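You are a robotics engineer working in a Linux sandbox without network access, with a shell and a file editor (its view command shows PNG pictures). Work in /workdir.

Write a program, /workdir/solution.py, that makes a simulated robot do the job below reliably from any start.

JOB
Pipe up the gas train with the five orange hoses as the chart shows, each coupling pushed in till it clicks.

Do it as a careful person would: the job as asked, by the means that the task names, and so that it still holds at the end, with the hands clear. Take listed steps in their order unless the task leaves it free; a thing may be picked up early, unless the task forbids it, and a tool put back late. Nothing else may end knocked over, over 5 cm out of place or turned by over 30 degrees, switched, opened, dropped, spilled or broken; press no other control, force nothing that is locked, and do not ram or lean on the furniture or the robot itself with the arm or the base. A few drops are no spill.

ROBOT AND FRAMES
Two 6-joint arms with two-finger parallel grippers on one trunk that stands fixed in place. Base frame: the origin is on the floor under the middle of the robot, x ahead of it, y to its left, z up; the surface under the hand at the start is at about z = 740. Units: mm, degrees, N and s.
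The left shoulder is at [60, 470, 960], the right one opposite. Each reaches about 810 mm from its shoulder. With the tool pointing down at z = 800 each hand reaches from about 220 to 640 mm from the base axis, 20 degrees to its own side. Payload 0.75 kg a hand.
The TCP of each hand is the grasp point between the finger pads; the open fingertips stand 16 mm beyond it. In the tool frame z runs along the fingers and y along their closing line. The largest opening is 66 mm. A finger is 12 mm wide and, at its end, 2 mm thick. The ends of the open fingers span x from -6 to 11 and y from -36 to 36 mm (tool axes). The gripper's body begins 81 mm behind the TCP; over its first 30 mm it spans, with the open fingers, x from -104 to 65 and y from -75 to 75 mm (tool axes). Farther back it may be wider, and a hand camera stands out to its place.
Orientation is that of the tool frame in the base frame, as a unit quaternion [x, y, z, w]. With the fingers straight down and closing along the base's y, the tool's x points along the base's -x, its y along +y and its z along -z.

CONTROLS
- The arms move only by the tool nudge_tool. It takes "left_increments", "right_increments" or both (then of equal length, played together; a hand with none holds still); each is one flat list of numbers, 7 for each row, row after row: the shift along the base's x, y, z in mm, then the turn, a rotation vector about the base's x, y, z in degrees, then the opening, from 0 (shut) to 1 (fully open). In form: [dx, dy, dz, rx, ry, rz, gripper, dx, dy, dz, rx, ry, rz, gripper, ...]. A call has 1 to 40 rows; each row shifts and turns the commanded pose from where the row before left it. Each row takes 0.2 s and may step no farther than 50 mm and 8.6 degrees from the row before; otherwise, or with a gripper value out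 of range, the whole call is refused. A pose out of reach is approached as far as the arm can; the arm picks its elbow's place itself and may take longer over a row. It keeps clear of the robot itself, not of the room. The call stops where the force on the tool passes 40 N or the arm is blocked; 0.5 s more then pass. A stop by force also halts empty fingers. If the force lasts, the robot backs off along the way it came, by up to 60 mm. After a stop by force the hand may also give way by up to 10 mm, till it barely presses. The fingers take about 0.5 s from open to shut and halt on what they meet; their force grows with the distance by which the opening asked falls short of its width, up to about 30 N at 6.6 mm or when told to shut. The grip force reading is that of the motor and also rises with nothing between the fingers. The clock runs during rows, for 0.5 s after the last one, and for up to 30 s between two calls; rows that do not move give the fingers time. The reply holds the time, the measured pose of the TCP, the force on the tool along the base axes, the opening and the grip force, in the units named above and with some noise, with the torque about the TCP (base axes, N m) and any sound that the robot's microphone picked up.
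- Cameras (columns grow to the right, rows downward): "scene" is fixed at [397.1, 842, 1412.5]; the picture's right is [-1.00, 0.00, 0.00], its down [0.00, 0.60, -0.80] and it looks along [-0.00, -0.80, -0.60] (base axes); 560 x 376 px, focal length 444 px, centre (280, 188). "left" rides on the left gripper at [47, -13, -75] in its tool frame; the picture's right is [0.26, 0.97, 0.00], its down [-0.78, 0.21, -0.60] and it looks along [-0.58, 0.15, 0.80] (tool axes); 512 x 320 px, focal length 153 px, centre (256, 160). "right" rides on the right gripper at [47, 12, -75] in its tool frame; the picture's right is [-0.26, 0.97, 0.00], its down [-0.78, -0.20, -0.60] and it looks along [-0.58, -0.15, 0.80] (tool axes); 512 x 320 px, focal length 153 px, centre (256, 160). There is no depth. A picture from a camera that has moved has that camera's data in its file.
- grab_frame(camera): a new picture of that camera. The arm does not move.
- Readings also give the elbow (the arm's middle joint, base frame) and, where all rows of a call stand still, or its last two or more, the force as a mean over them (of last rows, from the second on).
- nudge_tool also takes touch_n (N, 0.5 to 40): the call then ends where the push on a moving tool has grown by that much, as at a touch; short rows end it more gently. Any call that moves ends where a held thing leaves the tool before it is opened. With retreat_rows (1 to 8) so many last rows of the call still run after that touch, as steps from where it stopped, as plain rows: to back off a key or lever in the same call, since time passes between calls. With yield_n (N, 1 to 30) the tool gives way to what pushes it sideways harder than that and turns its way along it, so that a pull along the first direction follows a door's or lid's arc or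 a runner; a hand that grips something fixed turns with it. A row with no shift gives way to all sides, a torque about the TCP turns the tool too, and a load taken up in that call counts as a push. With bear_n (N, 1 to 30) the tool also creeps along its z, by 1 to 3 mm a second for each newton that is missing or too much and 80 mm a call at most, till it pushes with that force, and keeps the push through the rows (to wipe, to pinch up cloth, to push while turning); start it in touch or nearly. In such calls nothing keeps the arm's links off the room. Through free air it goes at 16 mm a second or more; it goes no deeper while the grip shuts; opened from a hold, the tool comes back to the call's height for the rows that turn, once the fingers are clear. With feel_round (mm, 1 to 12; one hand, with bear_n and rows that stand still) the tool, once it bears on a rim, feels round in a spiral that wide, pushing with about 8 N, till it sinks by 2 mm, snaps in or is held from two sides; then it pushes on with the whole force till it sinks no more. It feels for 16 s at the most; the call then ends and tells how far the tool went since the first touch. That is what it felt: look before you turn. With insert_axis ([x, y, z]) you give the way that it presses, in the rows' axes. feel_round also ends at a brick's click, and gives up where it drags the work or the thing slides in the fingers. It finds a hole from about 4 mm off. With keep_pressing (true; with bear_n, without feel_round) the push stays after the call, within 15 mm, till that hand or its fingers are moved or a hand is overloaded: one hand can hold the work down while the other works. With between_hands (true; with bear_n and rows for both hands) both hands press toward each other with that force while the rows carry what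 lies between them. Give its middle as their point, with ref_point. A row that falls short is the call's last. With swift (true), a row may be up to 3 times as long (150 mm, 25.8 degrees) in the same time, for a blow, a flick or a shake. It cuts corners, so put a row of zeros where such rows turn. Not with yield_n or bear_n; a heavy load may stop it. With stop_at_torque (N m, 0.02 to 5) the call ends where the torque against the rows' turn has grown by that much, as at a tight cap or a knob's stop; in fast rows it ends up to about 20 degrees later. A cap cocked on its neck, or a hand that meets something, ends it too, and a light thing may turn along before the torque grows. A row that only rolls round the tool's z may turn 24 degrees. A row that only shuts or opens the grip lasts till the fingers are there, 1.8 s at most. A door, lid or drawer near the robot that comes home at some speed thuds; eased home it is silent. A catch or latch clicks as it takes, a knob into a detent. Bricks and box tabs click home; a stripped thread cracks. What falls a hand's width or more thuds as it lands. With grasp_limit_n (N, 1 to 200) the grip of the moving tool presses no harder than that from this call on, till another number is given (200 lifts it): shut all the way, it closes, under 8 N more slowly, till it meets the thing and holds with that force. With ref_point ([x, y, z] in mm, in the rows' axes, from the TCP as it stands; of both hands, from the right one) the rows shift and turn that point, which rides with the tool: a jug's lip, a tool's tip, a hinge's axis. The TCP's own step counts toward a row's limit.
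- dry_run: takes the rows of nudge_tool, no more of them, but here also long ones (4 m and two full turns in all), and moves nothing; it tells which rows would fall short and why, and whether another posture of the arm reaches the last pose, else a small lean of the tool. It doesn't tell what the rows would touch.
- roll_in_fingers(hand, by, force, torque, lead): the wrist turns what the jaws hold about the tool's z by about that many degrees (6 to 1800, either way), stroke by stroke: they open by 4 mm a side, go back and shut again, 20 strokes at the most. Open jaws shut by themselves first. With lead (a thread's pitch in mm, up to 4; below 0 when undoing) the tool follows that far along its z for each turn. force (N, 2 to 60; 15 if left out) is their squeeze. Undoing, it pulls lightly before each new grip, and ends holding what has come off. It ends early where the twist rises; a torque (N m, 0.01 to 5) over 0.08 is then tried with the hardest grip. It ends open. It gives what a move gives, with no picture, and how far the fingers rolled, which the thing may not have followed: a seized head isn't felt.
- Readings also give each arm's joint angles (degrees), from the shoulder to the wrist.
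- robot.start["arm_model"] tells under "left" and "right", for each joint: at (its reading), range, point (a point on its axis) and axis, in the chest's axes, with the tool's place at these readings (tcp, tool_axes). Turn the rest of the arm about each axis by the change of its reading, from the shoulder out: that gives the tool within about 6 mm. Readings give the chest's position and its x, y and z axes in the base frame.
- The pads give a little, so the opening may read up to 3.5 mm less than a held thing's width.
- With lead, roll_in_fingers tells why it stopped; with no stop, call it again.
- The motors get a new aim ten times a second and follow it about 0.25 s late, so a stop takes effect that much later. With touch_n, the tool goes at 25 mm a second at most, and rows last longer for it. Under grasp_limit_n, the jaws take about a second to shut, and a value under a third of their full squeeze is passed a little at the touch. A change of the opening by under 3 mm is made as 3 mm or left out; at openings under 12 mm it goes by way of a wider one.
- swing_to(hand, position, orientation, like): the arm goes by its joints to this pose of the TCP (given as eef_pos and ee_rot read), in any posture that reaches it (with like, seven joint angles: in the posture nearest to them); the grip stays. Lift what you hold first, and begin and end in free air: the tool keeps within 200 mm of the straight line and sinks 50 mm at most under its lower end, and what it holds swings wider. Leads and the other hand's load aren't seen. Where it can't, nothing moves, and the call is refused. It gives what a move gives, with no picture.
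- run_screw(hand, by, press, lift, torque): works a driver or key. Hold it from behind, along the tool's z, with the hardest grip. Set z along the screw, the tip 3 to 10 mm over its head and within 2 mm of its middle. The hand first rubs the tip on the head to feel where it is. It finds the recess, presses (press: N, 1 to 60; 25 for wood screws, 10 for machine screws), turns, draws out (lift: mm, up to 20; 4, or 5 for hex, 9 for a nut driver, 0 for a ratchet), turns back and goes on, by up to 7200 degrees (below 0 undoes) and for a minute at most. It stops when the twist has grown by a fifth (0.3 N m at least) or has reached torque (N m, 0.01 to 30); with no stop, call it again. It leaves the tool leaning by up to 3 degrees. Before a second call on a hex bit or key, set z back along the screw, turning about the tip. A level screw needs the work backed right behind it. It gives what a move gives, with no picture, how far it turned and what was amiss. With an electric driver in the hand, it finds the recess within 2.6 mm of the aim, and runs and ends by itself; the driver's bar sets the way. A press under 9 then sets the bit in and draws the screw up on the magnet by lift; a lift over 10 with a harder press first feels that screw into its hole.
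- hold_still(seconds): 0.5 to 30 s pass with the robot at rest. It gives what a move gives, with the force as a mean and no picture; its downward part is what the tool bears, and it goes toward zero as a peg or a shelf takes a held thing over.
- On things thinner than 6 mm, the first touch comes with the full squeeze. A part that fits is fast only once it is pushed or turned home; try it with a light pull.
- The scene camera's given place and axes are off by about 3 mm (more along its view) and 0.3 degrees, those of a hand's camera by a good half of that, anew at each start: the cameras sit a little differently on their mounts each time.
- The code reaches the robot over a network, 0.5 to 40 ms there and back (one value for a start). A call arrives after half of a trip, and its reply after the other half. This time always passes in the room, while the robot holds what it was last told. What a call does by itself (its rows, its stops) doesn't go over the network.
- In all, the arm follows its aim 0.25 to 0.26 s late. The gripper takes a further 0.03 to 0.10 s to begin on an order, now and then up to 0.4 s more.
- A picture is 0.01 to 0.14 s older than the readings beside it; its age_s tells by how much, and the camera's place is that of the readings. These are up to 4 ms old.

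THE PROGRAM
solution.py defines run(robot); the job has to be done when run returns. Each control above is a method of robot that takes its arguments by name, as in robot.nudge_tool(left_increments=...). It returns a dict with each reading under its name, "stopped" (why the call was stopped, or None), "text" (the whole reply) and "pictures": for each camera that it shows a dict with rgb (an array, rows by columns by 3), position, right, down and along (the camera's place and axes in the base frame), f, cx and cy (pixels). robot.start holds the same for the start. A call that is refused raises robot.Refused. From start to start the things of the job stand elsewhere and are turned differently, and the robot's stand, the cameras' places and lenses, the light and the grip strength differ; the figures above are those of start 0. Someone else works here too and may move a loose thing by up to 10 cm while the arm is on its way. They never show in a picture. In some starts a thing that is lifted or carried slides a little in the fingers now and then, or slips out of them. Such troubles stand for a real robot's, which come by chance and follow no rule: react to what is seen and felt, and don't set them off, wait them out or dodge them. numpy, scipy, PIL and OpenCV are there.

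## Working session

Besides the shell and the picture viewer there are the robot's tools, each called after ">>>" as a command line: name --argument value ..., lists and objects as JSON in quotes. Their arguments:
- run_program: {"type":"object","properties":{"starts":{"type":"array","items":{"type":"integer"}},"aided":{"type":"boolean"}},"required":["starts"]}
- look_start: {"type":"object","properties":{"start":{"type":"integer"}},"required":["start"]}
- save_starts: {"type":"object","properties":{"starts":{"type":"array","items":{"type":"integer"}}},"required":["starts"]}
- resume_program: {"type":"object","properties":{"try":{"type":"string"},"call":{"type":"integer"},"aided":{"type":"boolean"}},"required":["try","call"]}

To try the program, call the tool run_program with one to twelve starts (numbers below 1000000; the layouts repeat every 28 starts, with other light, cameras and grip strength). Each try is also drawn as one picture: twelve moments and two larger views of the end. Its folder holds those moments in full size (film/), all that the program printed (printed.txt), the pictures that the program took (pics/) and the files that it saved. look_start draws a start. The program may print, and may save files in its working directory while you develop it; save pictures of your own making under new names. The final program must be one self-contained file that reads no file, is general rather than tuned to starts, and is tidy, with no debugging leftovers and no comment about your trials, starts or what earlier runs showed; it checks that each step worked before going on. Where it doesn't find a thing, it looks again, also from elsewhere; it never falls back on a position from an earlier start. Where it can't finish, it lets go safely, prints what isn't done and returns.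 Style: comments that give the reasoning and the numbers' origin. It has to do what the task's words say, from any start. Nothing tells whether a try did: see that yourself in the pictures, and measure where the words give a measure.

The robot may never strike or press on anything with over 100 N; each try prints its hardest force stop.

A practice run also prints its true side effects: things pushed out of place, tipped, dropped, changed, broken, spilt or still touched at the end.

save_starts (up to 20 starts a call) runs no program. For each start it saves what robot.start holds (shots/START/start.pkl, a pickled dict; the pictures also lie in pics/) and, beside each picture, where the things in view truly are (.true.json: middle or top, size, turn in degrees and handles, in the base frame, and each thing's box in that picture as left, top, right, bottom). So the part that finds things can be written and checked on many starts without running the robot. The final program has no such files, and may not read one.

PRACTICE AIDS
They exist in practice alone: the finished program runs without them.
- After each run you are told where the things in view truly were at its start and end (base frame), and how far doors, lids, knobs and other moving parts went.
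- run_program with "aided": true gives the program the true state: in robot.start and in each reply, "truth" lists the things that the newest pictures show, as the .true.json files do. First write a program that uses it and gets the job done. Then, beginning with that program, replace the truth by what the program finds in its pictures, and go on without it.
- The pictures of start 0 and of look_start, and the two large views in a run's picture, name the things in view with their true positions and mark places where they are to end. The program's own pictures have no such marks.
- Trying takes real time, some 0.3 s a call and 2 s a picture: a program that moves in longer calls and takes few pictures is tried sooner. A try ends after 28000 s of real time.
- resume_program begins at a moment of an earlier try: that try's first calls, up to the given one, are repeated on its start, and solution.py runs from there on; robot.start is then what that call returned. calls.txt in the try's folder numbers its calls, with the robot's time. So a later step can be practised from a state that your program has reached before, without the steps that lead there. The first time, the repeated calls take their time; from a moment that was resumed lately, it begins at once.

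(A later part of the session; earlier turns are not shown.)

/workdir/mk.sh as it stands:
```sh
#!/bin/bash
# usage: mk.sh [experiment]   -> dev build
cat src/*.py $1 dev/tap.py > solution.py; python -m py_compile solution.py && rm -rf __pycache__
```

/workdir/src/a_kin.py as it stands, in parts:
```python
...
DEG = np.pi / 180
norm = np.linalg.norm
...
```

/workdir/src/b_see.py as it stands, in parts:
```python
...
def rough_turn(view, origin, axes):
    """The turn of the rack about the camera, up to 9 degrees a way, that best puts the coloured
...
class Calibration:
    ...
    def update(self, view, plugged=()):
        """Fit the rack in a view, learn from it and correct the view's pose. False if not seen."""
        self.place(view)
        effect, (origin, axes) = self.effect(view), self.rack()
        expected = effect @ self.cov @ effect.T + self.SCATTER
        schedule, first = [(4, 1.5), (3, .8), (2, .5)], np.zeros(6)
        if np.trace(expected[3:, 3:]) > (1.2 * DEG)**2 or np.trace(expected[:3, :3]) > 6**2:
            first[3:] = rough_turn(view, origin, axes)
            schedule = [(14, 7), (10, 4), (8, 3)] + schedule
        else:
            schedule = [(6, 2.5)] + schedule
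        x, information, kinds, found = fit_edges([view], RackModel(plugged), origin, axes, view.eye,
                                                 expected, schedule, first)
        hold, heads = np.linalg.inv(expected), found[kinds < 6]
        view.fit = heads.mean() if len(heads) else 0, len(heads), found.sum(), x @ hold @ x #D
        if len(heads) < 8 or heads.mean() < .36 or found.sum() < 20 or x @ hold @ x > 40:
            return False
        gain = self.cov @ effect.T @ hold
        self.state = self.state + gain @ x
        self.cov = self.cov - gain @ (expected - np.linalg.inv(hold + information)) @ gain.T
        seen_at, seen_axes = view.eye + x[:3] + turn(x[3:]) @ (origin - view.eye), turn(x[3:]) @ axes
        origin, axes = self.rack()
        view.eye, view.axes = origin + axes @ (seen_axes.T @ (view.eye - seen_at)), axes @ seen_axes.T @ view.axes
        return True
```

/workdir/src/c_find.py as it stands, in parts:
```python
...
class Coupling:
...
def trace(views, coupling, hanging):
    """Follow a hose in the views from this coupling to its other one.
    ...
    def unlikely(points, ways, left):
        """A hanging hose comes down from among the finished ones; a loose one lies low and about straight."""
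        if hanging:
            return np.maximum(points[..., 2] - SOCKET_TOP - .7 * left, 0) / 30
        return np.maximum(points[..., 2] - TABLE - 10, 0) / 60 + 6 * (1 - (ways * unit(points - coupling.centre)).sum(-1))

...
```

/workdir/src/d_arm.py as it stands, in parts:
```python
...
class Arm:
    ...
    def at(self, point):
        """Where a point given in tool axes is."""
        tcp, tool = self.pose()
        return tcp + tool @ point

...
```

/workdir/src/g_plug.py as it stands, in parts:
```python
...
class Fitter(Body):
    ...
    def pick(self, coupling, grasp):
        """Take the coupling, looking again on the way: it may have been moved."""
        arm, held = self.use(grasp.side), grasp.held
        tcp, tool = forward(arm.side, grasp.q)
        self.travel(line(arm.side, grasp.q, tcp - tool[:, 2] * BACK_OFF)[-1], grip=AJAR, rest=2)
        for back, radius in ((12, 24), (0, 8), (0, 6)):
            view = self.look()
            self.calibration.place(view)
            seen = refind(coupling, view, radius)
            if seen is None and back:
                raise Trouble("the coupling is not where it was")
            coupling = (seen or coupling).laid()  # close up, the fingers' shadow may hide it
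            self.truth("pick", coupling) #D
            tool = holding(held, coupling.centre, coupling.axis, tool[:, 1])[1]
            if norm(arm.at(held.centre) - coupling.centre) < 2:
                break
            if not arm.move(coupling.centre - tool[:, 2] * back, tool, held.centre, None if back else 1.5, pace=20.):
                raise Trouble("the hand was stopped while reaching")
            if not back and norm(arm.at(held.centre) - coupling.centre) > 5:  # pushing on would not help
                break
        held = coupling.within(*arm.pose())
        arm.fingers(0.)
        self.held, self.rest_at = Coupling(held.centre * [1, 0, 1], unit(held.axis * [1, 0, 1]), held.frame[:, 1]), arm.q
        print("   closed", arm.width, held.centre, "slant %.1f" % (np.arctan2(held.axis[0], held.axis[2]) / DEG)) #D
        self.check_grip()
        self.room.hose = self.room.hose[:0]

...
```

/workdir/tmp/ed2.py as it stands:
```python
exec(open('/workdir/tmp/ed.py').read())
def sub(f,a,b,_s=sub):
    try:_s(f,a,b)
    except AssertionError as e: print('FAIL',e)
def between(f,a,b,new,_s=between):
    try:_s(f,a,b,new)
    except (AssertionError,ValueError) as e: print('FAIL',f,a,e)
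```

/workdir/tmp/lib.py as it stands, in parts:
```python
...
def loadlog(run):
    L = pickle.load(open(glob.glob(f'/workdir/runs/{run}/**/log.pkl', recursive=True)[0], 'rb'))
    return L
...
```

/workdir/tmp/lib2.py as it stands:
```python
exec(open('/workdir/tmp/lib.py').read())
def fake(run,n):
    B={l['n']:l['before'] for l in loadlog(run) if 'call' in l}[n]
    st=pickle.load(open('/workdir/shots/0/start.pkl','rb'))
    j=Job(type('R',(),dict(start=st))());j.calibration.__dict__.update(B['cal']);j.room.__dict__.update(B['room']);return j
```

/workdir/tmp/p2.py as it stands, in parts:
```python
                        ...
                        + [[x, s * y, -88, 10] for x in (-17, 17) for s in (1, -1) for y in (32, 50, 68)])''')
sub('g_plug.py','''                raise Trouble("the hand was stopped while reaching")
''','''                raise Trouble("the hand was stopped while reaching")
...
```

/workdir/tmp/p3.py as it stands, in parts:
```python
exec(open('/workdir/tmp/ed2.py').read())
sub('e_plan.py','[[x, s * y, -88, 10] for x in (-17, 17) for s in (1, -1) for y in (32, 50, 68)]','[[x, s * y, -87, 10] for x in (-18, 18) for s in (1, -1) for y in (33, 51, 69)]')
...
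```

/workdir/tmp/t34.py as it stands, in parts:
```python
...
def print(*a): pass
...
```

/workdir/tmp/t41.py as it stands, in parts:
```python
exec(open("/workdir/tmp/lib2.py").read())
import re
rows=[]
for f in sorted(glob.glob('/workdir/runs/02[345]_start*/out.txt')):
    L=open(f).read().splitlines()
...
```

View /workdir/tmp/a.png

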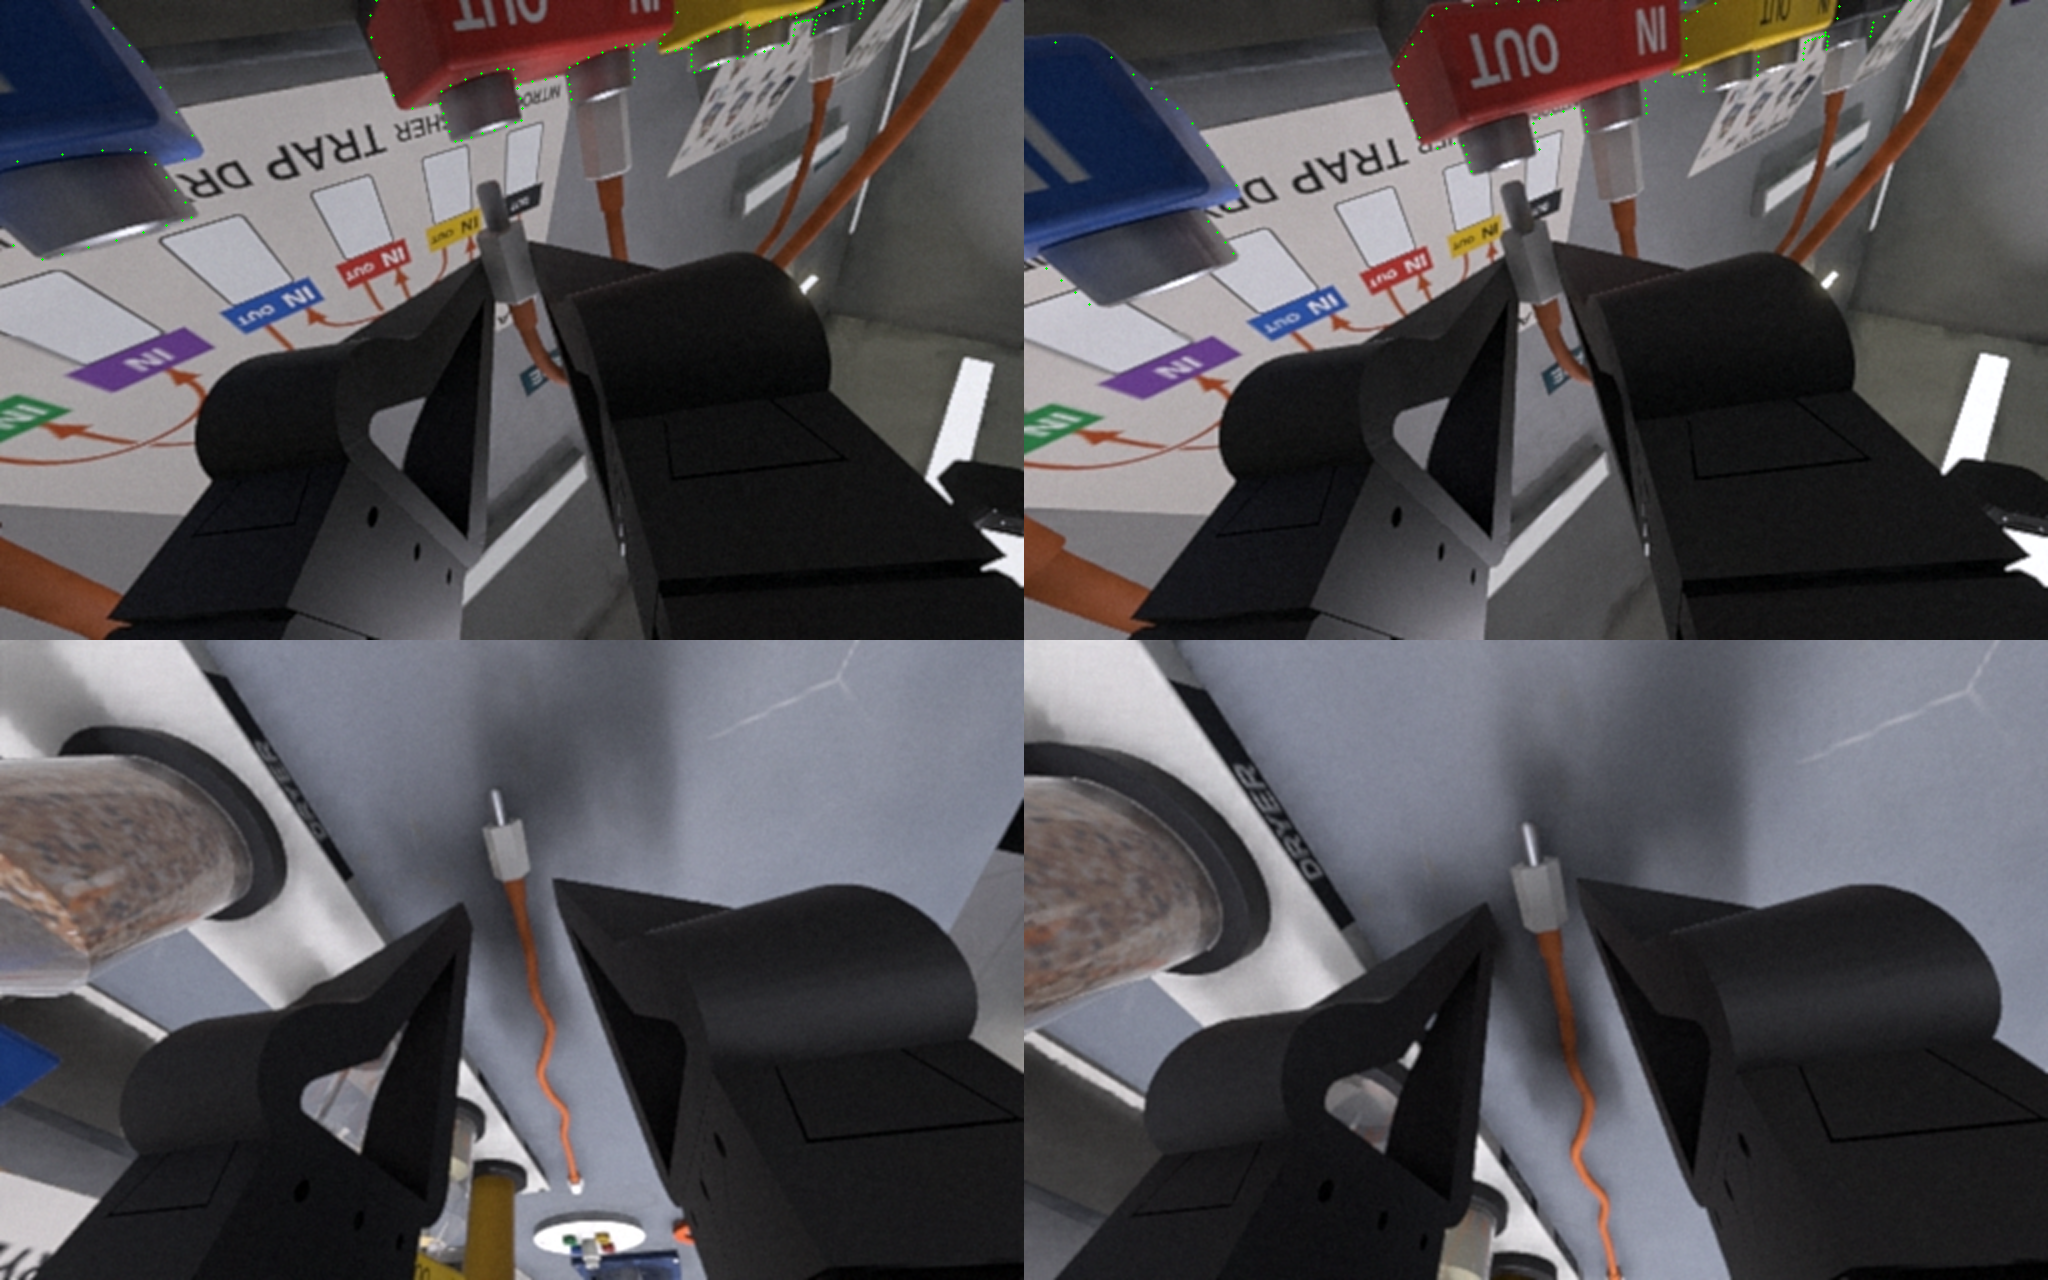

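```bash
cd /workdir && grep -H "sight False" runs/02[56]_*/out.txt | cut -c1-130 | sed 's#runs/##;s#/out.txt##' | head -40; grep -h "sight True" runs/02[56]_*/out.txt | sed 's/.*True \[//;s/\].*//' | python -c "
import sys,numpy as np
A=np.array([l.split() for l in sys.stdin],float);print(len(A));print(np.percentile(A,[0,1,5,50,95,100],axis=0).round(2))"; grep -h "closed" runs/02[56]_*/out.txt | awk '{print int(($NF+6)/12)}' | sort | uniq -c
```

```text
025_start27:[401]    sight False [ 0.3 64.  62.5  3.6] miss [ 1.8 -0.7 11.1] tilt [-7.5 -0.4] fk-seen [-1.5  0.8 -0.3
026_start39:[328]    sight False [ 0.3 33.  63.7  5.6] miss [ 1.  -4.1 11.4] tilt [-0.6  0.2] fk-seen [-0.3 -0.4 -1.5
026_start39:[332]    sight False [ 0.2 47.  40.   9.3] miss [0.5 0.  3.8] tilt [ 0.2 -0.1] fk-seen [-0.4 -0.6 -1.6]
026_start39:[334]    sight False [ 0.3 45.  39.  16.3] miss [-0.  -0.4  3.2] tilt [0.1 0.1] fk-seen [-0.8 -0.3 -1.4]
026_start39:[338]    sight False [ 0.3 52.  41.6 10.6] miss [-0.5 -0.9  3.1] tilt [-0.2  0.1] fk-seen [-0.7 -0.6 -1.6
026_start39:[342]    sight False [ 0.3 55.  49.6 12. ] miss [-0.5  0.7  3. ] tilt [ 0.3 -0.3] fk-seen [-0.3 -0.7 -1.5
026_start39:[346]    sight False [ 0.3 49.  46.6 13.8] miss [ 0.1 -1.8  3.2] tilt [ 0.1 -0.1] fk-seen [-0.2 -0.5 -1.5
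026_start42:[507]    sight False [  0.3 126.  102.    2.4] miss [ 0.1  1.7 11.2] tilt [-0.4  0.4] fk-seen [-0.   0.2 
026_start55:[174]    sight False [  0.3 136.  128.3   3. ] miss [ 0.2 -1.7 12.1] tilt [0.7 0.4] fk-seen [ 0.5  0.3 -0
026_start55:[178]    sight False [  0.4 148.  123.8   3.7] miss [-1.2 -0.3  1. ] tilt [-0.   0.1] fk-seen [ 0.5  0.  
026_start55:[181]    sight False [  0.4 147.  122.7   2.8] miss [-0.2 -0.5  2.7] tilt [-0.2  0. ] fk-seen [ 0.7  0.5 
026_start55:[185]    sight False [  0.3 145.  119.8   1.6] miss [0.9 1.  1.8] tilt [-0.3  0.2] fk-seen [ 0.8  0.4 -0.
533
[[4.0000e-01 1.3000e+01 2.4300e+01 1.0000e-01]
 [4.0000e-01 1.5000e+01 3.1830e+01 2.0000e-01]
 [4.0000e-01 2.4000e+01 4.2380e+01 4.0000e-01]
 [6.0000e-01 7.4000e+01 1.1480e+02 1.6000e+00]
 [8.0000e-01 1.5200e+02 2.0252e+02 5.9400e+00]
 [9.0000e-01 1.6500e+02 2.5920e+02 1.4300e+01]]
      1 4
    165 5
     77 6
      4 7
```

```bash
cd /workdir && cat > tmp/p4.py <<'EOF'
exec(open('/workdir/tmp/ed2.py').read())
between('b_see.py','''        schedule, first = [(4, 1.5), (3, .8), (2, .5)], np.zeros(6)''','''        x, information, kinds, found''','''        vague = np.trace(expected[3:, 3:]) > (1.2 * DEG)**2 or np.trace(expected[:3, :3]) > 6**2
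        first = np.r_[0, 0, 0, rough_turn(view, origin, axes) if vague else np.zeros(3)]
        schedule = ([(14, 7), (10, 4), (8, 3)] if vague else [(6, 2.5)]) + [(4, 1.5), (3, .8), (2, .5)]
''')
sub('b_see.py','''        if len(heads) < 8 or heads.mean() < .36 or''','''        # In the hand's shadow few of the heads' edges show; that will do once a false fit is unlikely.
        if len(heads) < 8 or heads.mean() < (.36 if vague else .2) or''')
sub('g_plug.py','''            if not back and norm(arm.at(held.centre) - coupling.centre) > 5:  # pushing on would not help
''','''            if not back and norm(arm.force) > 20:  # more than the joints' friction: pushing on would not help
''')
sub('g_plug.py','((12, 24), (0, 8), (0, 6))','((12, 24), (0, 8), (0, 6), (0, 6))')
EOF
python tmp/p4.py; sed -n '/def pick/,/def pinch/p' src/g_plug.py
cat > tmp/t42.py <<'EOF'
exec(open("/workdir/tmp/lib2.py").read())
# how the final approach of picks goes
import re
for f in sorted(glob.glob('/workdir/runs/026_start*/out.txt')):
    L=open(f).read().splitlines();o=[];k=0;first=None
    for l in L:
        n=int(l[1:l.index(']')]) if l.startswith('[') else 0
        if 'refind' in l:
            k+=1;first=first or n
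        if 'closed' in l:
            o.append('%d/%d'%(k,n-first));k=0;first=None
    print(f.split('/')[-2],*o)
EOF
python tmp/t42.py
```

```text
    def pick(self, coupling, grasp):
        """Take the coupling, looking again on the way: it may have been moved."""
        arm, held = self.use(grasp.side), grasp.held
        tcp, tool = forward(arm.side, grasp.q)
        self.travel(line(arm.side, grasp.q, tcp - tool[:, 2] * BACK_OFF)[-1], grip=AJAR, rest=2)
        for back, radius in ((12, 24), (0, 8), (0, 6), (0, 6)):
            view = self.look()
            self.calibration.place(view)
            seen = refind(coupling, view, radius)
            if seen is None and back:
                raise Trouble("the coupling is not where it was")
            coupling = (seen or coupling).laid()  # close up, the fingers' shadow may hide it
            self.truth("pick", coupling) #D
            tool = holding(held, coupling.centre, coupling.axis, tool[:, 1])[1]
            if norm(arm.at(held.centre) - coupling.centre) < 2:
                break
            if not arm.move(coupling.centre - tool[:, 2] * back, tool, held.centre, None if back else 1.5, pace=20.):
                raise Trouble("the hand was stopped while reaching")
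            if not back and norm(arm.force) > 20:  # more than the joints' friction: pushing on would not help
                break
        held = coupling.within(*arm.pose())
        arm.fingers(0.)
        self.held, self.rest_at = Coupling(held.centre * [1, 0, 1], unit(held.axis * [1, 0, 1]), held.frame[:, 1]), arm.q
        print("   closed", arm.width, held.centre, "slant %.1f" % (np.arctan2(held.axis[0], held.axis[2]) / DEG)) #D
        self.check_grip()
        self.room.hose = self.room.hose[:0]

    def pinch(self, grasp):
026_start30 3/5 3/5 3/6 3/9 3/6 3/6 3/5 3/5 3/5 3/5
026_start31 3/5 3/5 3/6 3/6 3/8 3/5 3/6 3/5 3/5 3/5
026_start34 3/5 3/5 3/6 3/5 3/5 3/5 3/6 3/5 3/5 3/5
026_start35 3/5 3/5 3/8 3/5 2/5 3/5 3/6 3/5 3/6 3/5
026_start36 3/6 3/5 3/5 3/5 3/5 3/5 3/8 3/7 2/6 3/12 3/6
026_start37 3/6 3/5 3/5 3/5 3/6 3/5 3/6 3/6 3/5 3/5
026_start39 3/5 3/6 3/5 3/5 3/5 3/6 3/8 3/5 3/5 3/5 3/5
026_start40 3/10 3/5 3/9 3/5 3/5 3/8 3/5 3/7 3/5 3/5
026_start41 3/7 3/7 3/5 3/7 3/5 3/5 3/5 3/5 3/7 3/9
026_start42 3/5 3/9 3/5 3/5 3/12 3/5 3/5 3/5 3/5 3/5
026_start43 3/8 3/6 3/5 3/5 3/5 3/5 3/7 3/6 3/5 3/5
026_start55 3/10 3/5 3/6 3/6 3/11 3/5 3/7 3/8 3/6 3/5
```

```bash
cd /workdir && grep -h "Looking again" runs/0{19,2?}_*/out.txt | sed 's/.*again: //' | sort | uniq -c | sort -rn; grep -H "not where it was" runs/0{19,2?}_*/out.txt | head; grep -H "refind" runs/02[3-6]_*/out.txt | python -c "
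import sys,re,numpy as np
for l in sys.stdin:
    m=re.findall(r'\[([^\]]*)\]',l)
    d=np.array(m[2].split(),float)
    if np.linalg.norm(d)>12: print(l.strip()[:150])
"
```

```text
     21 the hose's loose end was not found
     15 the arm was stopped on its way
     14 the socket's bore was not found
     10 the stem could not be lined up
      9 the nut is not between the fingers
      5 the hose's loose end is out of reach
      3 the hand was stopped while reaching
      2 the coupling is not where it was
      1 the hose is not between the fingers
      1 the coupling has come out of its socket
runs/022_start3/out.txt:[820] Looking again: the coupling is not where it was
runs/023_start6/out.txt:[98] Looking again: the coupling is not where it was
runs/025_start26/out.txt:[438]    refind 0.76 [0.48, 0.94, 1.19] [  1.5  -8.4 -12.6] [-0.5 -0.9  0. ] [-0.5 -0.9 -0.1]
runs/025_start8/out.txt:[214]    refind 0.76 [0.73, 0.85, 1.03] [  2.   -5.1 -12.7] [-0.3 -1.  -0. ] [-0.3 -0.9 -0.1]
```

```bash
cd /workdir && cat > tmp/t43.py <<'EOF'
exec(open("/workdir/tmp/lib2.py").read())
# hoses that moved while the hand held nothing
for d in sorted(glob.glob('/workdir/runs/02[3-6]_start*')):
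    run=d.split('/')[-1];known=[];out=[];shut=False
    for l in loadlog(run):
        if 'call' not in l: continue
        r=l['r']
        if any(r.get(s+'_grip_width',66)<20 for s in('left','right')): known=[];continue
        T=r.get('truth')
        if not T: continue
        H=[np.array(t['centre']) for t in T if t['name']=='gas hose' and t['centre'][2]<770]
        for h in H:
            if not any(norm(h-k)<5 for k in known):
                if len(known)>=1 and l['n']-first>0 and len(known)>=count: out.append((l['n'],h.astype(int).tolist()))
                if not known: first=l['n'];count=5-len(l['before']['room']['plugged'])//2 if l['before'] else 5
                known.append(h)
    if out: print(run,out[:6])
EOF
python tmp/t43.py; awk -F'[][]' '$2>=80 && $2<=115' runs/023_start6/out.txt | cut -c1-200
```

```text
023_start13 [(343, [258, 86, 720]), (343, [454, 246, 747])]
025_start10 [(372, [426, 100, 756])]
[80]    standing 0.53 orange 1.00 gap -0.5
[80]       true seat [504.0, 348.0, 877.0] seen-true [ 2.9 -2.7  0.1] tilt true 2 seen 0
[81] SEATED NITROGEN OUT True -0.5 0
[90] traced q 0.95 4 [387.  249.8 745.2] [ 0.3  0.5 -0.8] dist 153 az -141
[96]    close 2 [([383.9, 249.1, 747.9], [0.63, 0.67, -0.4], 0.26)]
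[96]       true end [385.0, 254.0, 747.0] seen-true [-1.1 -4.9  0.9] tilt true 90 seen 67
[96] MOVE TRAP IN left cost 3.2 [383.9 249.1 747.9] [ 0.6  0.7 -0.4] None [-31.   25.7 136.4  27.  -18.1  60.5]
[98]    refind 0.16 [0.0, 0.23] [5.4 0.7 0.9] [ 0.2  0.7 -0.6] [ 0.6  0.7 -0.4]
[98] Looking again: the coupling is not where it was
[109] traced q 0.97 4 [382.  249.6 751.8] [ 0.1  0.8 -0.6] dist 156 az -142
[115]    close 2 []
[115]       true end [385.0, 254.0, 747.0] seen-true [-3.  -4.4  4.8] tilt true 90 seen 50
```

```bash
cd /workdir && ./mk.sh
```

```text
(no output)
```

>>> run_program --starts '[28,29,32,33,44,46,47,48,51,52,53,82]' --aided true

```text
start 28: the program ran to its end; ended at 814 s after 591 calls; force stops 0; side effects: none; picture: runs/027_start28/film.png
truly, at the start (base frame, mm): gas hose middle [286.0, 160.0, 744.0]; hose coupling middle [273.0, 341.0, 747.0], turned 3.0 degrees; hose coupling middle [295.0, -21.0, 747.0], turned -177.0 degrees; gas hose middle [381.0, 18.0, 744.0]; hose coupling middle [412.0, 197.0, 747.0], turned -10.0 degrees; hose coupling middle [343.0, -160.0, 747.0], turned 168.0 degrees; gas hose middle [490.0, 121.0, 744.0]; hose coupling middle [487.0, 301.0, 747.0], turned 5.0 degrees; hose coupling middle [464.0, -58.0, 747.0], turned 169.0 degrees; gas hose middle [433.0, -101.0, 744.0]; hose coupling middle [444.0, 81.0, 747.0], turned -5.0 degrees; hose coupling middle [427.0, -282.0, 747.0], turned 180.0 degrees; gas hose middle [465.0, 189.0, 745.0]; hose coupling middle [440.0, 369.0, 747.0], turned 6.0 degrees; hose coupling middle [493.0, 10.0, 748.0], turned -169.0 degrees; hose chart middle [755.0, 175.0, 913.0], turned -107.0 degrees
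truly, at the end (base frame, mm): gas hose middle [554.0, 245.0, 961.0]; hose coupling middle [554.0, 347.0, 877.0], turned 137.0 degrees; hose coupling middle [555.0, 140.0, 877.0], turned 111.0 degrees; gas hose middle [549.0, -174.0, 970.0]; hose coupling middle [555.0, -249.0, 877.0], turned 115.0 degrees; hose coupling middle [555.0, -113.0, 877.0], turned 132.0 degrees; gas hose middle [552.0, 173.0, 968.0]; hose coupling middle [555.0, 254.0, 877.0], turned 20.0 degrees; hose coupling middle [555.0, 95.0, 877.0], turned 71.0 degrees; gas hose middle [560.0, 120.0, 964.0]; hose coupling middle [555.0, 210.0, 877.0], turned 133.0 degrees; hose coupling middle [555.0, 24.0, 877.0], turned 159.0 degrees; gas hose middle [552.0, -116.0, 964.0]; hose coupling middle [555.0, -20.0, 877.0], turned 71.0 degrees; hose coupling middle [555.0, -206.0, 877.0], turned 57.0 degrees; yellow tray middle [400.0, -505.0, 757.0], turned -90.0 degrees
real 767 s, 591 calls

start 29: the program ran to its end; ended at 884 s after 622 calls; force stops 0; side effects: none; picture: runs/027_start29/film.png
truly, at the start (base frame, mm): gas hose middle [279.0, 209.0, 744.0]; hose coupling middle [267.0, 390.0, 747.0], turned 3.0 degrees; hose coupling middle [288.0, 28.0, 747.0], turned -177.0 degrees; gas hose middle [423.0, 7.0, 744.0]; hose coupling middle [403.0, 187.0, 747.0], turned 8.0 degrees; hose coupling middle [429.0, -175.0, 747.0], turned -179.0 degrees; gas hose middle [326.0, 119.0, 744.0]; hose coupling middle [358.0, 298.0, 747.0], turned -11.0 degrees; hose coupling middle [291.0, -59.0, 747.0], turned 169.0 degrees; gas hose middle [407.0, 0.0, 747.0]; hose coupling middle [441.0, 178.0, 748.0], turned -11.0 degrees; hose coupling middle [370.0, -178.0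, 747.0], turned 169.0 degrees; gas hose middle [463.0, 167.0, 744.0]; hose coupling middle [460.0, 348.0, 747.0], turned 1.0 degrees; hose coupling middle [464.0, -15.0, 747.0], turned -179.0 degrees; hose chart middle [763.0, -71.0, 913.0], turned -92.0 degrees
truly, at the end (base frame, mm): gas hose middle [552.0, 245.0, 961.0]; hose coupling middle [555.0, 347.0, 877.0], turned 140.0 degrees; hose coupling middle [555.0, 140.0, 877.0], turned 120.0 degrees; gas hose middle [551.0, -112.0, 964.0]; hose coupling middle [554.0, -20.0, 877.0], turned -174.0 degrees; hose coupling middle [555.0, -205.0, 877.0], turned 109.0 degrees; gas hose middle [552.0, 124.0, 964.0]; hose coupling middle [555.0, 25.0, 877.0], turned 107.0 degrees; hose coupling middle [555.0, 210.0, 877.0], turned 138.0 degrees; gas hose middle [547.0, -172.0, 969.0]; hose coupling middle [554.0, -249.0, 877.0], turned 105.0 degrees; hose coupling middle [555.0, -113.0, 877.0], turned 133.0 degrees; gas hose middle [548.0, 177.0, 968.0]; hose coupling middle [555.0, 255.0, 877.0], turned 144.0 degrees; hose coupling middle [555.0, 95.0, 877.0], turned 139.0 degrees; yellow tray middle [400.0, -505.0, 757.0], turned -90.0 degrees
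real 876 s, 622 calls

start 32: the program ran to its end; ended at 878 s after 621 calls; force stops 0; side effects: none; picture: runs/027_start32/film.png
truly, at the start (base frame, mm): gas hose middle [297.0, 133.0, 744.0]; hose coupling middle [307.0, 314.0, 747.0], turned -4.0 degrees; hose coupling middle [283.0, -48.0, 747.0], turned 176.0 degrees; gas hose middle [343.0, -36.0, 744.0]; hose coupling middle [345.0, 146.0, 747.0], turned -1.0 degrees; hose coupling middle [339.0, -217.0, 747.0], turned 179.0 degrees; gas hose middle [478.0, -12.0, 744.0]; hose coupling middle [497.0, 169.0, 747.0], turned -7.0 degrees; hose coupling middle [455.0, -192.0, 747.0], turned 173.0 degrees; gas hose middle [389.0, -112.0, 744.0]; hose coupling middle [411.0, 68.0, 747.0], turned -7.0 degrees; hose coupling middle [365.0, -292.0, 747.0], turned 173.0 degrees; gas hose middle [436.0, 174.0, 744.0]; hose coupling middle [402.0, 352.0, 747.0], turned 10.0 degrees; hose coupling middle [467.0, -5.0, 747.0], turned -170.0 degrees; hose chart middle [738.0, 95.0, 913.0], turned -103.0 degrees
truly, at the end (base frame, mm): gas hose middle [554.0, 199.0, 959.0]; hose coupling middle [555.0, 90.0, 877.0], turned 103.0 degrees; hose coupling middle [555.0, 297.0, 877.0], turned 137.0 degrees; gas hose middle [551.0, 122.0, 968.0]; hose coupling middle [555.0, 204.0, 877.0], turned 49.0 degrees; hose coupling middle [555.0, 45.0, 877.0], turned 85.0 degrees; gas hose middle [543.0, -157.0, 962.0]; hose coupling middle [554.0, -256.0, 877.0], turned 102.0 degrees; hose coupling middle [555.0, -70.0, 877.0], turned 164.0 degrees; gas hose middle [541.0, -220.0, 967.0]; hose coupling middle [555.0, -299.0, 877.0], turned 102.0 degrees; hose coupling middle [555.0, -163.0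, 877.0], turned 134.0 degrees; gas hose middle [555.0, 65.0, 965.0]; hose coupling middle [555.0, 160.0, 877.0], turned 50.0 degrees; hose coupling middle [555.0, -25.0, 878.0], turned 42.0 degrees; sealing ring middle [335.0, 570.0, 746.0], turned -90.0 degrees
real 884 s, 621 calls

start 33: the program ran to its end; ended at 831 s after 596 calls; force stops 0; side effects: none; picture: runs/027_start33/film.png
truly, at the start (base frame, mm): gas hose middle [263.0, 46.0, 744.0]; hose coupling middle [261.0, 227.0, 747.0], turned 0.0 degrees; hose coupling middle [262.0, -136.0, 747.0], turned -180.0 degrees; gas hose middle [435.0, -112.0, 744.0]; hose coupling middle [439.0, 69.0, 747.0], turned -4.0 degrees; hose coupling middle [439.0, -294.0, 747.0], turned -176.0 degrees; gas hose middle [437.0, -71.0, 748.0]; hose coupling middle [365.0, 96.0, 747.0], turned 23.0 degrees; hose coupling middle [500.0, -242.0, 747.0], turned -162.0 degrees; gas hose middle [368.0, -105.0, 744.0]; hose coupling middle [333.0, 74.0, 747.0], turned 11.0 degrees; hose coupling middle [400.0, -283.0, 747.0], turned -169.0 degrees; gas hose middle [445.0, 101.0, 744.0]; hose coupling middle [392.0, 274.0, 747.0], turned 17.0 degrees; hose coupling middle [495.0, -74.0, 747.0], turned -163.0 degrees; hose chart middle [708.0, -130.0, 913.0], turned -89.0 degrees
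truly, at the end (base frame, mm): gas hose middle [555.0, 145.0, 961.0]; hose coupling middle [554.0, 247.0, 878.0], turned 138.0 degrees; hose coupling middle [555.0, 40.0, 877.0], turned 129.0 degrees; gas hose middle [551.0, -281.0, 971.0]; hose coupling middle [555.0, -213.0, 877.0], turned 110.0 degrees; hose coupling middle [555.0, -350.0, 877.0], turned 143.0 degrees; gas hose middle [553.0, 72.0, 968.0]; hose coupling middle [555.0, 155.0, 877.0], turned -10.0 degrees; hose coupling middle [555.0, -5.0, 877.0], turned 68.0 degrees; gas hose middle [552.0, -207.0, 964.0]; hose coupling middle [555.0, -305.0, 877.0], turned 104.0 degrees; hose coupling middle [555.0, -120.0, 877.0], turned 133.0 degrees; gas hose middle [558.0, 14.0, 965.0]; hose coupling middle [555.0, 110.0, 877.0], turned 49.0 degrees; hose coupling middle [555.0, -76.0, 877.0], turned 57.0 degrees; sealing ring middle [335.0, 520.0, 746.0], turned -90.0 degrees
real 764 s, 596 calls

start 44: the program ran to its end; ended at 929 s after 649 calls; force stops 0; side effects: none; picture: runs/027_start44/film.png
truly, at the start (base frame, mm): gas hose middle [267.0, 8.0, 744.0]; hose coupling middle [258.0, 189.0, 747.0], turned 2.0 degrees; hose coupling middle [272.0, -174.0, 747.0], turned -178.0 degrees; gas hose middle [330.0, -135.0, 744.0]; hose coupling middle [342.0, 46.0, 747.0], turned -4.0 degrees; hose coupling middle [314.0, -316.0, 747.0], turned 176.0 degrees; gas hose middle [403.0, -17.0, 744.0]; hose coupling middle [426.0, 163.0, 747.0], turned -10.0 degrees; hose coupling middle [384.0, -198.0, 747.0], turned 175.0 degrees; gas hose middle [432.0, -192.0, 746.0]; hose coupling middle [460.0, -13.0, 756.0], turned -13.0 degrees; hose coupling middle [421.0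, -373.0, 747.0], turned -180.0 degrees; gas hose middle [444.0, 104.0, 744.0]; hose coupling middle [428.0, 285.0, 747.0], turned 5.0 degrees; hose coupling middle [458.0, -77.0, 747.0], turned -175.0 degrees; hose chart middle [750.0, -39.0, 913.0], turned -80.0 degrees
truly, at the end (base frame, mm): gas hose middle [554.0, 142.0, 961.0]; hose coupling middle [555.0, 247.0, 877.0], turned 58.0 degrees; hose coupling middle [554.0, 40.0, 877.0], turned 111.0 degrees; gas hose middle [554.0, -284.0, 971.0]; hose coupling middle [555.0, -212.0, 877.0], turned 50.0 degrees; hose coupling middle [554.0, -350.0, 877.0], turned 43.0 degrees; gas hose middle [559.0, 20.0, 965.0]; hose coupling middle [555.0, 110.0, 877.0], turned 120.0 degrees; hose coupling middle [555.0, -75.0, 878.0], turned 130.0 degrees; gas hose middle [544.0, -208.0, 963.0]; hose coupling middle [554.0, -305.0, 877.0], turned 124.0 degrees; hose coupling middle [555.0, -120.0, 877.0], turned 162.0 degrees; gas hose middle [558.0, 72.0, 968.0]; hose coupling middle [555.0, 155.0, 877.0], turned 52.0 degrees; hose coupling middle [555.0, -5.0, 877.0], turned 69.0 degrees; sealing ring middle [335.0, 520.0, 746.0], turned -90.0 degrees
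real 871 s, 649 calls

start 46: the program ran to its end; ended at 778 s after 564 calls; force stops 0; side effects: none; picture: runs/027_start46/film.png
truly, at the start (base frame, mm): gas hose middle [253.0, 51.0, 744.0]; hose coupling middle [274.0, 232.0, 747.0], turned -7.0 degrees; hose coupling middle [230.0, -129.0, 747.0], turned 173.0 degrees; gas hose middle [278.0, -192.0, 744.0]; hose coupling middle [297.0, -11.0, 747.0], turned -7.0 degrees; hose coupling middle [256.0, -372.0, 747.0], turned 173.0 degrees; gas hose middle [416.0, -64.0, 746.0]; hose coupling middle [439.0, 116.0, 748.0], turned -10.0 degrees; hose coupling middle [398.0, -245.0, 747.0], turned 176.0 degrees; gas hose middle [351.0, -138.0, 744.0]; hose coupling middle [364.0, 43.0, 747.0], turned -5.0 degrees; hose coupling middle [335.0, -319.0, 747.0], turned 176.0 degrees; gas hose middle [424.0, 56.0, 744.0]; hose coupling middle [403.0, 236.0, 747.0], turned 6.0 degrees; hose coupling middle [443.0, -125.0, 747.0], turned -174.0 degrees
truly, at the end (base frame, mm): gas hose middle [510.0, 21.0, 968.0]; hose coupling middle [505.0, 105.0, 877.0], turned 51.0 degrees; hose coupling middle [505.0, -55.0, 877.0], turned 64.0 degrees; gas hose middle [502.0, -334.0, 971.0]; hose coupling middle [505.0, -262.0, 877.0], turned 50.0 degrees; hose coupling middle [504.0, -399.0, 877.0], turned 33.0 degrees; gas hose middle [506.0, -30.0, 964.0]; hose coupling middle [505.0, 61.0, 877.0], turned 122.0 degrees; hose coupling middle [505.0, -126.0, 877.0], turned 110.0 degrees; gas hose middle [508.0, -265.0, 965.0]; hose coupling middle [505.0, -170.0, 877.0], turned 50.0 degrees; hose coupling middle [505.0, -355.0, 877.0], turned 62.0 degrees; gas hose middle [502.0, 91.0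, 960.0]; hose coupling middle [505.0, 197.0, 877.0], turned 23.0 degrees; hose coupling middle [505.0, -11.0, 877.0], turned 59.0 degrees; sealing ring middle [285.0, 470.0, 746.0], turned -90.0 degrees
real 743 s, 564 calls

start 47: the program ran to its end; ended at 878 s after 619 calls; force stops 0; side effects: none; picture: runs/027_start47/film.png
truly, at the start (base frame, mm): gas hose middle [292.0, -51.0, 744.0]; hose coupling middle [288.0, 131.0, 747.0], turned 1.0 degrees; hose coupling middle [294.0, -232.0, 747.0], turned -179.0 degrees; gas hose middle [328.0, -222.0, 744.0]; hose coupling middle [319.0, -40.0, 747.0], turned 2.0 degrees; hose coupling middle [335.0, -403.0, 747.0], turned -177.0 degrees; gas hose middle [483.0, -75.0, 744.0]; hose coupling middle [488.0, 106.0, 747.0], turned -5.0 degrees; hose coupling middle [485.0, -257.0, 747.0], turned -179.0 degrees; gas hose middle [428.0, -227.0, 744.0]; hose coupling middle [461.0, -48.0, 747.0], turned -8.0 degrees; hose coupling middle [380.0, -402.0, 747.0], turned 164.0 degrees; gas hose middle [459.0, 40.0, 744.0]; hose coupling middle [479.0, 220.0, 747.0], turned -8.0 degrees; hose coupling middle [438.0, -141.0, 747.0], turned 173.0 degrees
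truly, at the end (base frame, mm): gas hose middle [558.0, -30.0, 965.0]; hose coupling middle [555.0, 61.0, 877.0], turned 123.0 degrees; hose coupling middle [555.0, -125.0, 877.0], turned 129.0 degrees; gas hose middle [557.0, -336.0, 970.0]; hose coupling middle [555.0, -262.0, 877.0], turned 51.0 degrees; hose coupling middle [555.0, -400.0, 877.0], turned 35.0 degrees; gas hose middle [553.0, 95.0, 960.0]; hose coupling middle [554.0, 198.0, 877.0], turned 134.0 degrees; hose coupling middle [555.0, -10.0, 877.0], turned 130.0 degrees; gas hose middle [543.0, -256.0, 961.0]; hose coupling middle [554.0, -356.0, 877.0], turned 72.0 degrees; hose coupling middle [555.0, -170.0, 877.0], turned 139.0 degrees; gas hose middle [556.0, 23.0, 968.0]; hose coupling middle [555.0, 105.0, 877.0], turned 47.0 degrees; hose coupling middle [555.0, -55.0, 877.0], turned 60.0 degrees; sealing ring middle [335.0, 470.0, 746.0], turned -90.0 degrees
real 834 s, 619 calls

start 48: the program ran to its end; ended at 786 s after 566 calls; force stops 0; side effects: none; picture: runs/027_start48/film.png
truly, at the start (base frame, mm): gas hose middle [296.0, 197.0, 744.0]; hose coupling middle [303.0, 378.0, 747.0], turned -2.0 degrees; hose coupling middle [287.0, 15.0, 747.0], turned 178.0 degrees; gas hose middle [350.0, -87.0, 750.0]; hose coupling middle [276.0, 78.0, 752.0], turned 25.0 degrees; hose coupling middle [421.0, -255.0, 748.0], turned -157.0 degrees; gas hose middle [486.0, 29.0, 744.0]; hose coupling middle [475.0, 210.0, 747.0], turned 3.0 degrees; hose coupling middle [493.0, -153.0, 747.0], turned -178.0 degrees; gas hose middle [381.0, -152.0, 744.0]; hose coupling middle [393.0, 29.0, 747.0], turned -2.0 degrees; hose coupling middle [363.0, -333.0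, 747.0], turned 175.0 degrees; gas hose middle [348.0, 52.0, 744.0]; hose coupling middle [408.0, 224.0, 747.0], turned -18.0 degrees; hose coupling middle [286.0, -119.0, 747.0], turned 163.0 degrees; hose chart middle [745.0, 37.0, 913.0], turned -86.0 degrees
truly, at the end (base frame, mm): gas hose middle [552.0, 191.0, 960.0]; hose coupling middle [555.0, 297.0, 877.0], turned 49.0 degrees; hose coupling middle [555.0, 90.0, 877.0], turned 34.0 degrees; gas hose middle [547.0, -233.0, 970.0]; hose coupling middle [555.0, -162.0, 877.0], turned 57.0 degrees; hose coupling middle [554.0, -299.0, 877.0], turned 34.0 degrees; gas hose middle [559.0, 65.0, 965.0]; hose coupling middle [555.0, 160.0, 877.0], turned 22.0 degrees; hose coupling middle [555.0, -26.0, 877.0], turned 71.0 degrees; gas hose middle [551.0, -168.0, 964.0]; hose coupling middle [555.0, -255.0, 877.0], turned 46.0 degrees; hose coupling middle [555.0, -70.0, 877.0], turned 125.0 degrees; gas hose middle [554.0, 126.0, 969.0]; hose coupling middle [554.0, 205.0, 877.0], turned 145.0 degrees; hose coupling middle [555.0, 45.0, 877.0], turned 110.0 degrees; sealing ring middle [335.0, 570.0, 746.0], turned -90.0 degrees
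real 759 s, 566 calls

start 51: the program ran to its end; ended at 867 s after 618 calls; force stops 0; side effects: none; picture: runs/027_start51/film.png
truly, at the start (base frame, mm): gas hose middle [335.0, 231.0, 744.0]; hose coupling middle [370.0, 409.0, 747.0], turned -10.0 degrees; hose coupling middle [290.0, 56.0, 747.0], turned 164.0 degrees; gas hose middle [426.0, -79.0, 744.0]; hose coupling middle [493.0, 90.0, 747.0], turned -25.0 degrees; hose coupling middle [366.0, -251.0, 747.0], turned 162.0 degrees; gas hose middle [321.0, 146.0, 747.0]; hose coupling middle [341.0, 327.0, 747.0], turned -7.0 degrees; hose coupling middle [299.0, -34.0, 747.0], turned 174.0 degrees; gas hose middle [450.0, -44.0, 748.0]; hose coupling middle [409.0, 133.0, 747.0], turned 14.0 degrees; hose coupling middle [486.0, -223.0, 747.0], turned -169.0 degrees; gas hose middle [396.0, 101.0, 744.0]; hose coupling middle [426.0, 280.0, 747.0], turned -13.0 degrees; hose coupling middle [372.0, -79.0, 747.0], turned 173.0 degrees; hose chart middle [710.0, -10.0, 913.0], turned -95.0 degrees
truly, at the end (base frame, mm): gas hose middle [554.0, 172.0, 969.0]; hose coupling middle [555.0, 255.0, 877.0], turned 48.0 degrees; hose coupling middle [554.0, 96.0, 878.0], turned 28.0 degrees; gas hose middle [541.0, -170.0, 967.0]; hose coupling middle [554.0, -249.0, 877.0], turned 111.0 degrees; hose coupling middle [555.0, -113.0, 877.0], turned 128.0 degrees; gas hose middle [556.0, -111.0, 965.0]; hose coupling middle [555.0, -19.0, 877.0], turned 122.0 degrees; hose coupling middle [555.0, -205.0, 877.0], turned 131.0 degrees; gas hose middle [543.0, 239.0, 956.0]; hose coupling middle [555.0, 140.0, 877.0], turned -1.0 degrees; hose coupling middle [554.0,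 348.0, 877.0], turned 139.0 degrees; gas hose middle [557.0, 120.0, 964.0]; hose coupling middle [555.0, 211.0, 877.0], turned 131.0 degrees; hose coupling middle [555.0, 25.0, 877.0], turned 129.0 degrees; yellow tray middle [400.0, -505.0, 757.0], turned -90.0 degrees
real 822 s, 618 calls

start 52: the program ran to its end; ended at 786 s after 564 calls; force stops 0; side effects: none; picture: runs/027_start52/film.png
truly, at the start (base frame, mm): gas hose middle [242.0, 177.0, 744.0]; hose coupling middle [263.0, 357.0, 747.0], turned -7.0 degrees; hose coupling middle [219.0, -3.0, 747.0], turned 173.0 degrees; gas hose middle [354.0, -97.0, 748.0]; hose coupling middle [272.0, 64.0, 748.0], turned 31.0 degrees; hose coupling middle [416.0, -267.0, 747.0], turned -162.0 degrees; gas hose middle [310.0, 30.0, 744.0]; hose coupling middle [308.0, 212.0, 747.0], turned 1.0 degrees; hose coupling middle [308.0, -151.0, 747.0], turned -179.0 degrees; gas hose middle [337.0, -157.0, 744.0]; hose coupling middle [392.0, 15.0, 747.0], turned -25.0 degrees; hose coupling middle [312.0, -336.0, 747.0], turned 179.0 degrees; gas hose middle [399.0, 158.0, 744.0]; hose coupling middle [379.0, 339.0, 747.0], turned 6.0 degrees; hose coupling middle [415.0, -22.0, 747.0], turned -174.0 degrees; hose chart middle [702.0, -24.0, 913.0], turned -105.0 degrees
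truly, at the end (base frame, mm): gas hose middle [505.0, 192.0, 961.0]; hose coupling middle [505.0, 297.0, 877.0], turned 78.0 degrees; hose coupling middle [504.0, 90.0, 878.0], turned 35.0 degrees; gas hose middle [507.0, -235.0, 971.0]; hose coupling middle [505.0, -162.0, 877.0], turned 49.0 degrees; hose coupling middle [504.0, -300.0, 877.0], turned 51.0 degrees; gas hose middle [503.0, 70.0, 965.0]; hose coupling middle [504.0, 161.0, 877.0], turned 129.0 degrees; hose coupling middle [505.0, -25.0, 877.0], turned 129.0 degrees; gas hose middle [495.0, -156.0, 962.0]; hose coupling middle [505.0, -256.0, 877.0], turned 102.0 degrees; hose coupling middle [506.0, -70.0, 877.0], turned 132.0 degrees; gas hose middle [508.0, 122.0, 969.0]; hose coupling middle [505.0, 205.0, 877.0], turned 48.0 degrees; hose coupling middle [505.0, 45.0, 877.0], turned 55.0 degrees; yellow tray middle [350.0, -555.0, 757.0], turned -90.0 degrees
real 748 s, 564 calls

start 53: the program ran to its end; ended at 734 s after 541 calls; force stops 0; side effects: none; picture: runs/027_start53/film.png
truly, at the start (base frame, mm): gas hose middle [298.0, 52.0, 744.0]; hose coupling middle [310.0, 234.0, 747.0], turned -4.0 degrees; hose coupling middle [282.0, -128.0, 747.0], turned 176.0 degrees; gas hose middle [326.0, -237.0, 744.0]; hose coupling middle [309.0, -56.0, 747.0], turned 5.0 degrees; hose coupling middle [340.0, -418.0, 747.0], turned -175.0 degrees; gas hose middle [431.0, -85.0, 746.0]; hose coupling middle [416.0, 96.0, 747.0], turned 5.0 degrees; hose coupling middle [435.0, -267.0, 748.0], turned -180.0 degrees; gas hose middle [443.0, -227.0, 744.0]; hose coupling middle [399.0, -51.0, 747.0], turned 14.0 degrees; hose coupling middle [485.0, -403.0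, 747.0], turned -166.0 degrees; gas hose middle [458.0, -16.0, 744.0]; hose coupling middle [442.0, 165.0, 747.0], turned 4.0 degrees; hose coupling middle [470.0, -197.0, 747.0], turned -175.0 degrees
truly, at the end (base frame, mm): gas hose middle [557.0, -31.0, 964.0]; hose coupling middle [555.0, 60.0, 877.0], turned 148.0 degrees; hose coupling middle [555.0, -125.0, 877.0], turned 130.0 degrees; gas hose middle [557.0, -261.0, 965.0]; hose coupling middle [555.0, -170.0, 877.0], turned 178.0 degrees; hose coupling middle [555.0, -355.0, 877.0], turned 128.0 degrees; gas hose middle [553.0, 91.0, 960.0]; hose coupling middle [555.0, 197.0, 877.0], turned 50.0 degrees; hose coupling middle [555.0, -11.0, 877.0], turned 52.0 degrees; gas hose middle [552.0, -334.0, 971.0]; hose coupling middle [555.0, -262.0, 877.0], turned 60.0 degrees; hose coupling middle [554.0, -400.0, 877.0], turned 42.0 degrees; gas hose middle [560.0, 21.0, 968.0]; hose coupling middle [555.0, 105.0, 877.0], turned 52.0 degrees; hose coupling middle [555.0, -55.0, 877.0], turned 40.0 degrees; sealing ring middle [335.0, 470.0, 746.0], turned -90.0 degrees
real 677 s, 541 calls

start 82: the program ran to its end; ended at 925 s after 648 calls; force stops 0; side effects: none; picture: runs/027_start82/film.png
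truly, at the start (base frame, mm): gas hose middle [267.0, 59.0, 744.0]; hose coupling middle [259.0, 240.0, 747.0], turned 2.0 degrees; hose coupling middle [272.0, -123.0, 747.0], turned -178.0 degrees; gas hose middle [329.0, -123.0, 744.0]; hose coupling middle [311.0, 58.0, 747.0], turned 5.0 degrees; hose coupling middle [344.0, -304.0, 747.0], turned -175.0 degrees; gas hose middle [559.0, 29.0, 825.0]; hose coupling middle [429.0, -29.0, 758.0], turned -86.0 degrees; hose coupling middle [690.0, 95.0, 761.0], turned 139.0 degrees; gas hose middle [440.0, -51.0, 769.0]; hose coupling middle [447.0, 126.0, 750.0], turned -29.0 degrees; hose coupling middle [434.0, -230.0, 749.0], turned -166.0 degrees; gas hose middle [430.0, -54.0, 765.0]; hose coupling middle [497.0, 112.0, 749.0], turned -46.0 degrees; hose coupling middle [377.0, -226.0, 748.0], turned 179.0 degrees; hose chart middle [740.0, -116.0, 913.0], turned -101.0 degrees
truly, at the end (base frame, mm): gas hose middle [561.0, 146.0, 960.0]; hose coupling middle [555.0, 247.0, 877.0], turned 117.0 degrees; hose coupling middle [555.0, 40.0, 877.0], turned 123.0 degrees; gas hose middle [556.0, 15.0, 965.0]; hose coupling middle [555.0, 110.0, 877.0], turned 50.0 degrees; hose coupling middle [555.0, -75.0, 877.0], turned 61.0 degrees; gas hose middle [549.0, 76.0, 968.0]; hose coupling middle [555.0, -5.0, 877.0], turned -122.0 degrees; hose coupling middle [555.0, 154.0, 877.0], turned -19.0 degrees; gas hose middle [555.0, -280.0, 971.0]; hose coupling middle [554.0, -213.0, 877.0], turned 76.0 degrees; hose coupling middle [555.0, -350.0, 877.0], turned -144.0 degrees; gas hose middle [542.0, -207.0, 961.0]; hose coupling middle [554.0, -306.0, 878.0], turned 42.0 degrees; hose coupling middle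 [555.0, -120.0, 877.0], turned -178.0 degrees; yellow tray middle [400.0, -605.0, 757.0], turned -90.0 degrees
real 845 s, 648 calls
```

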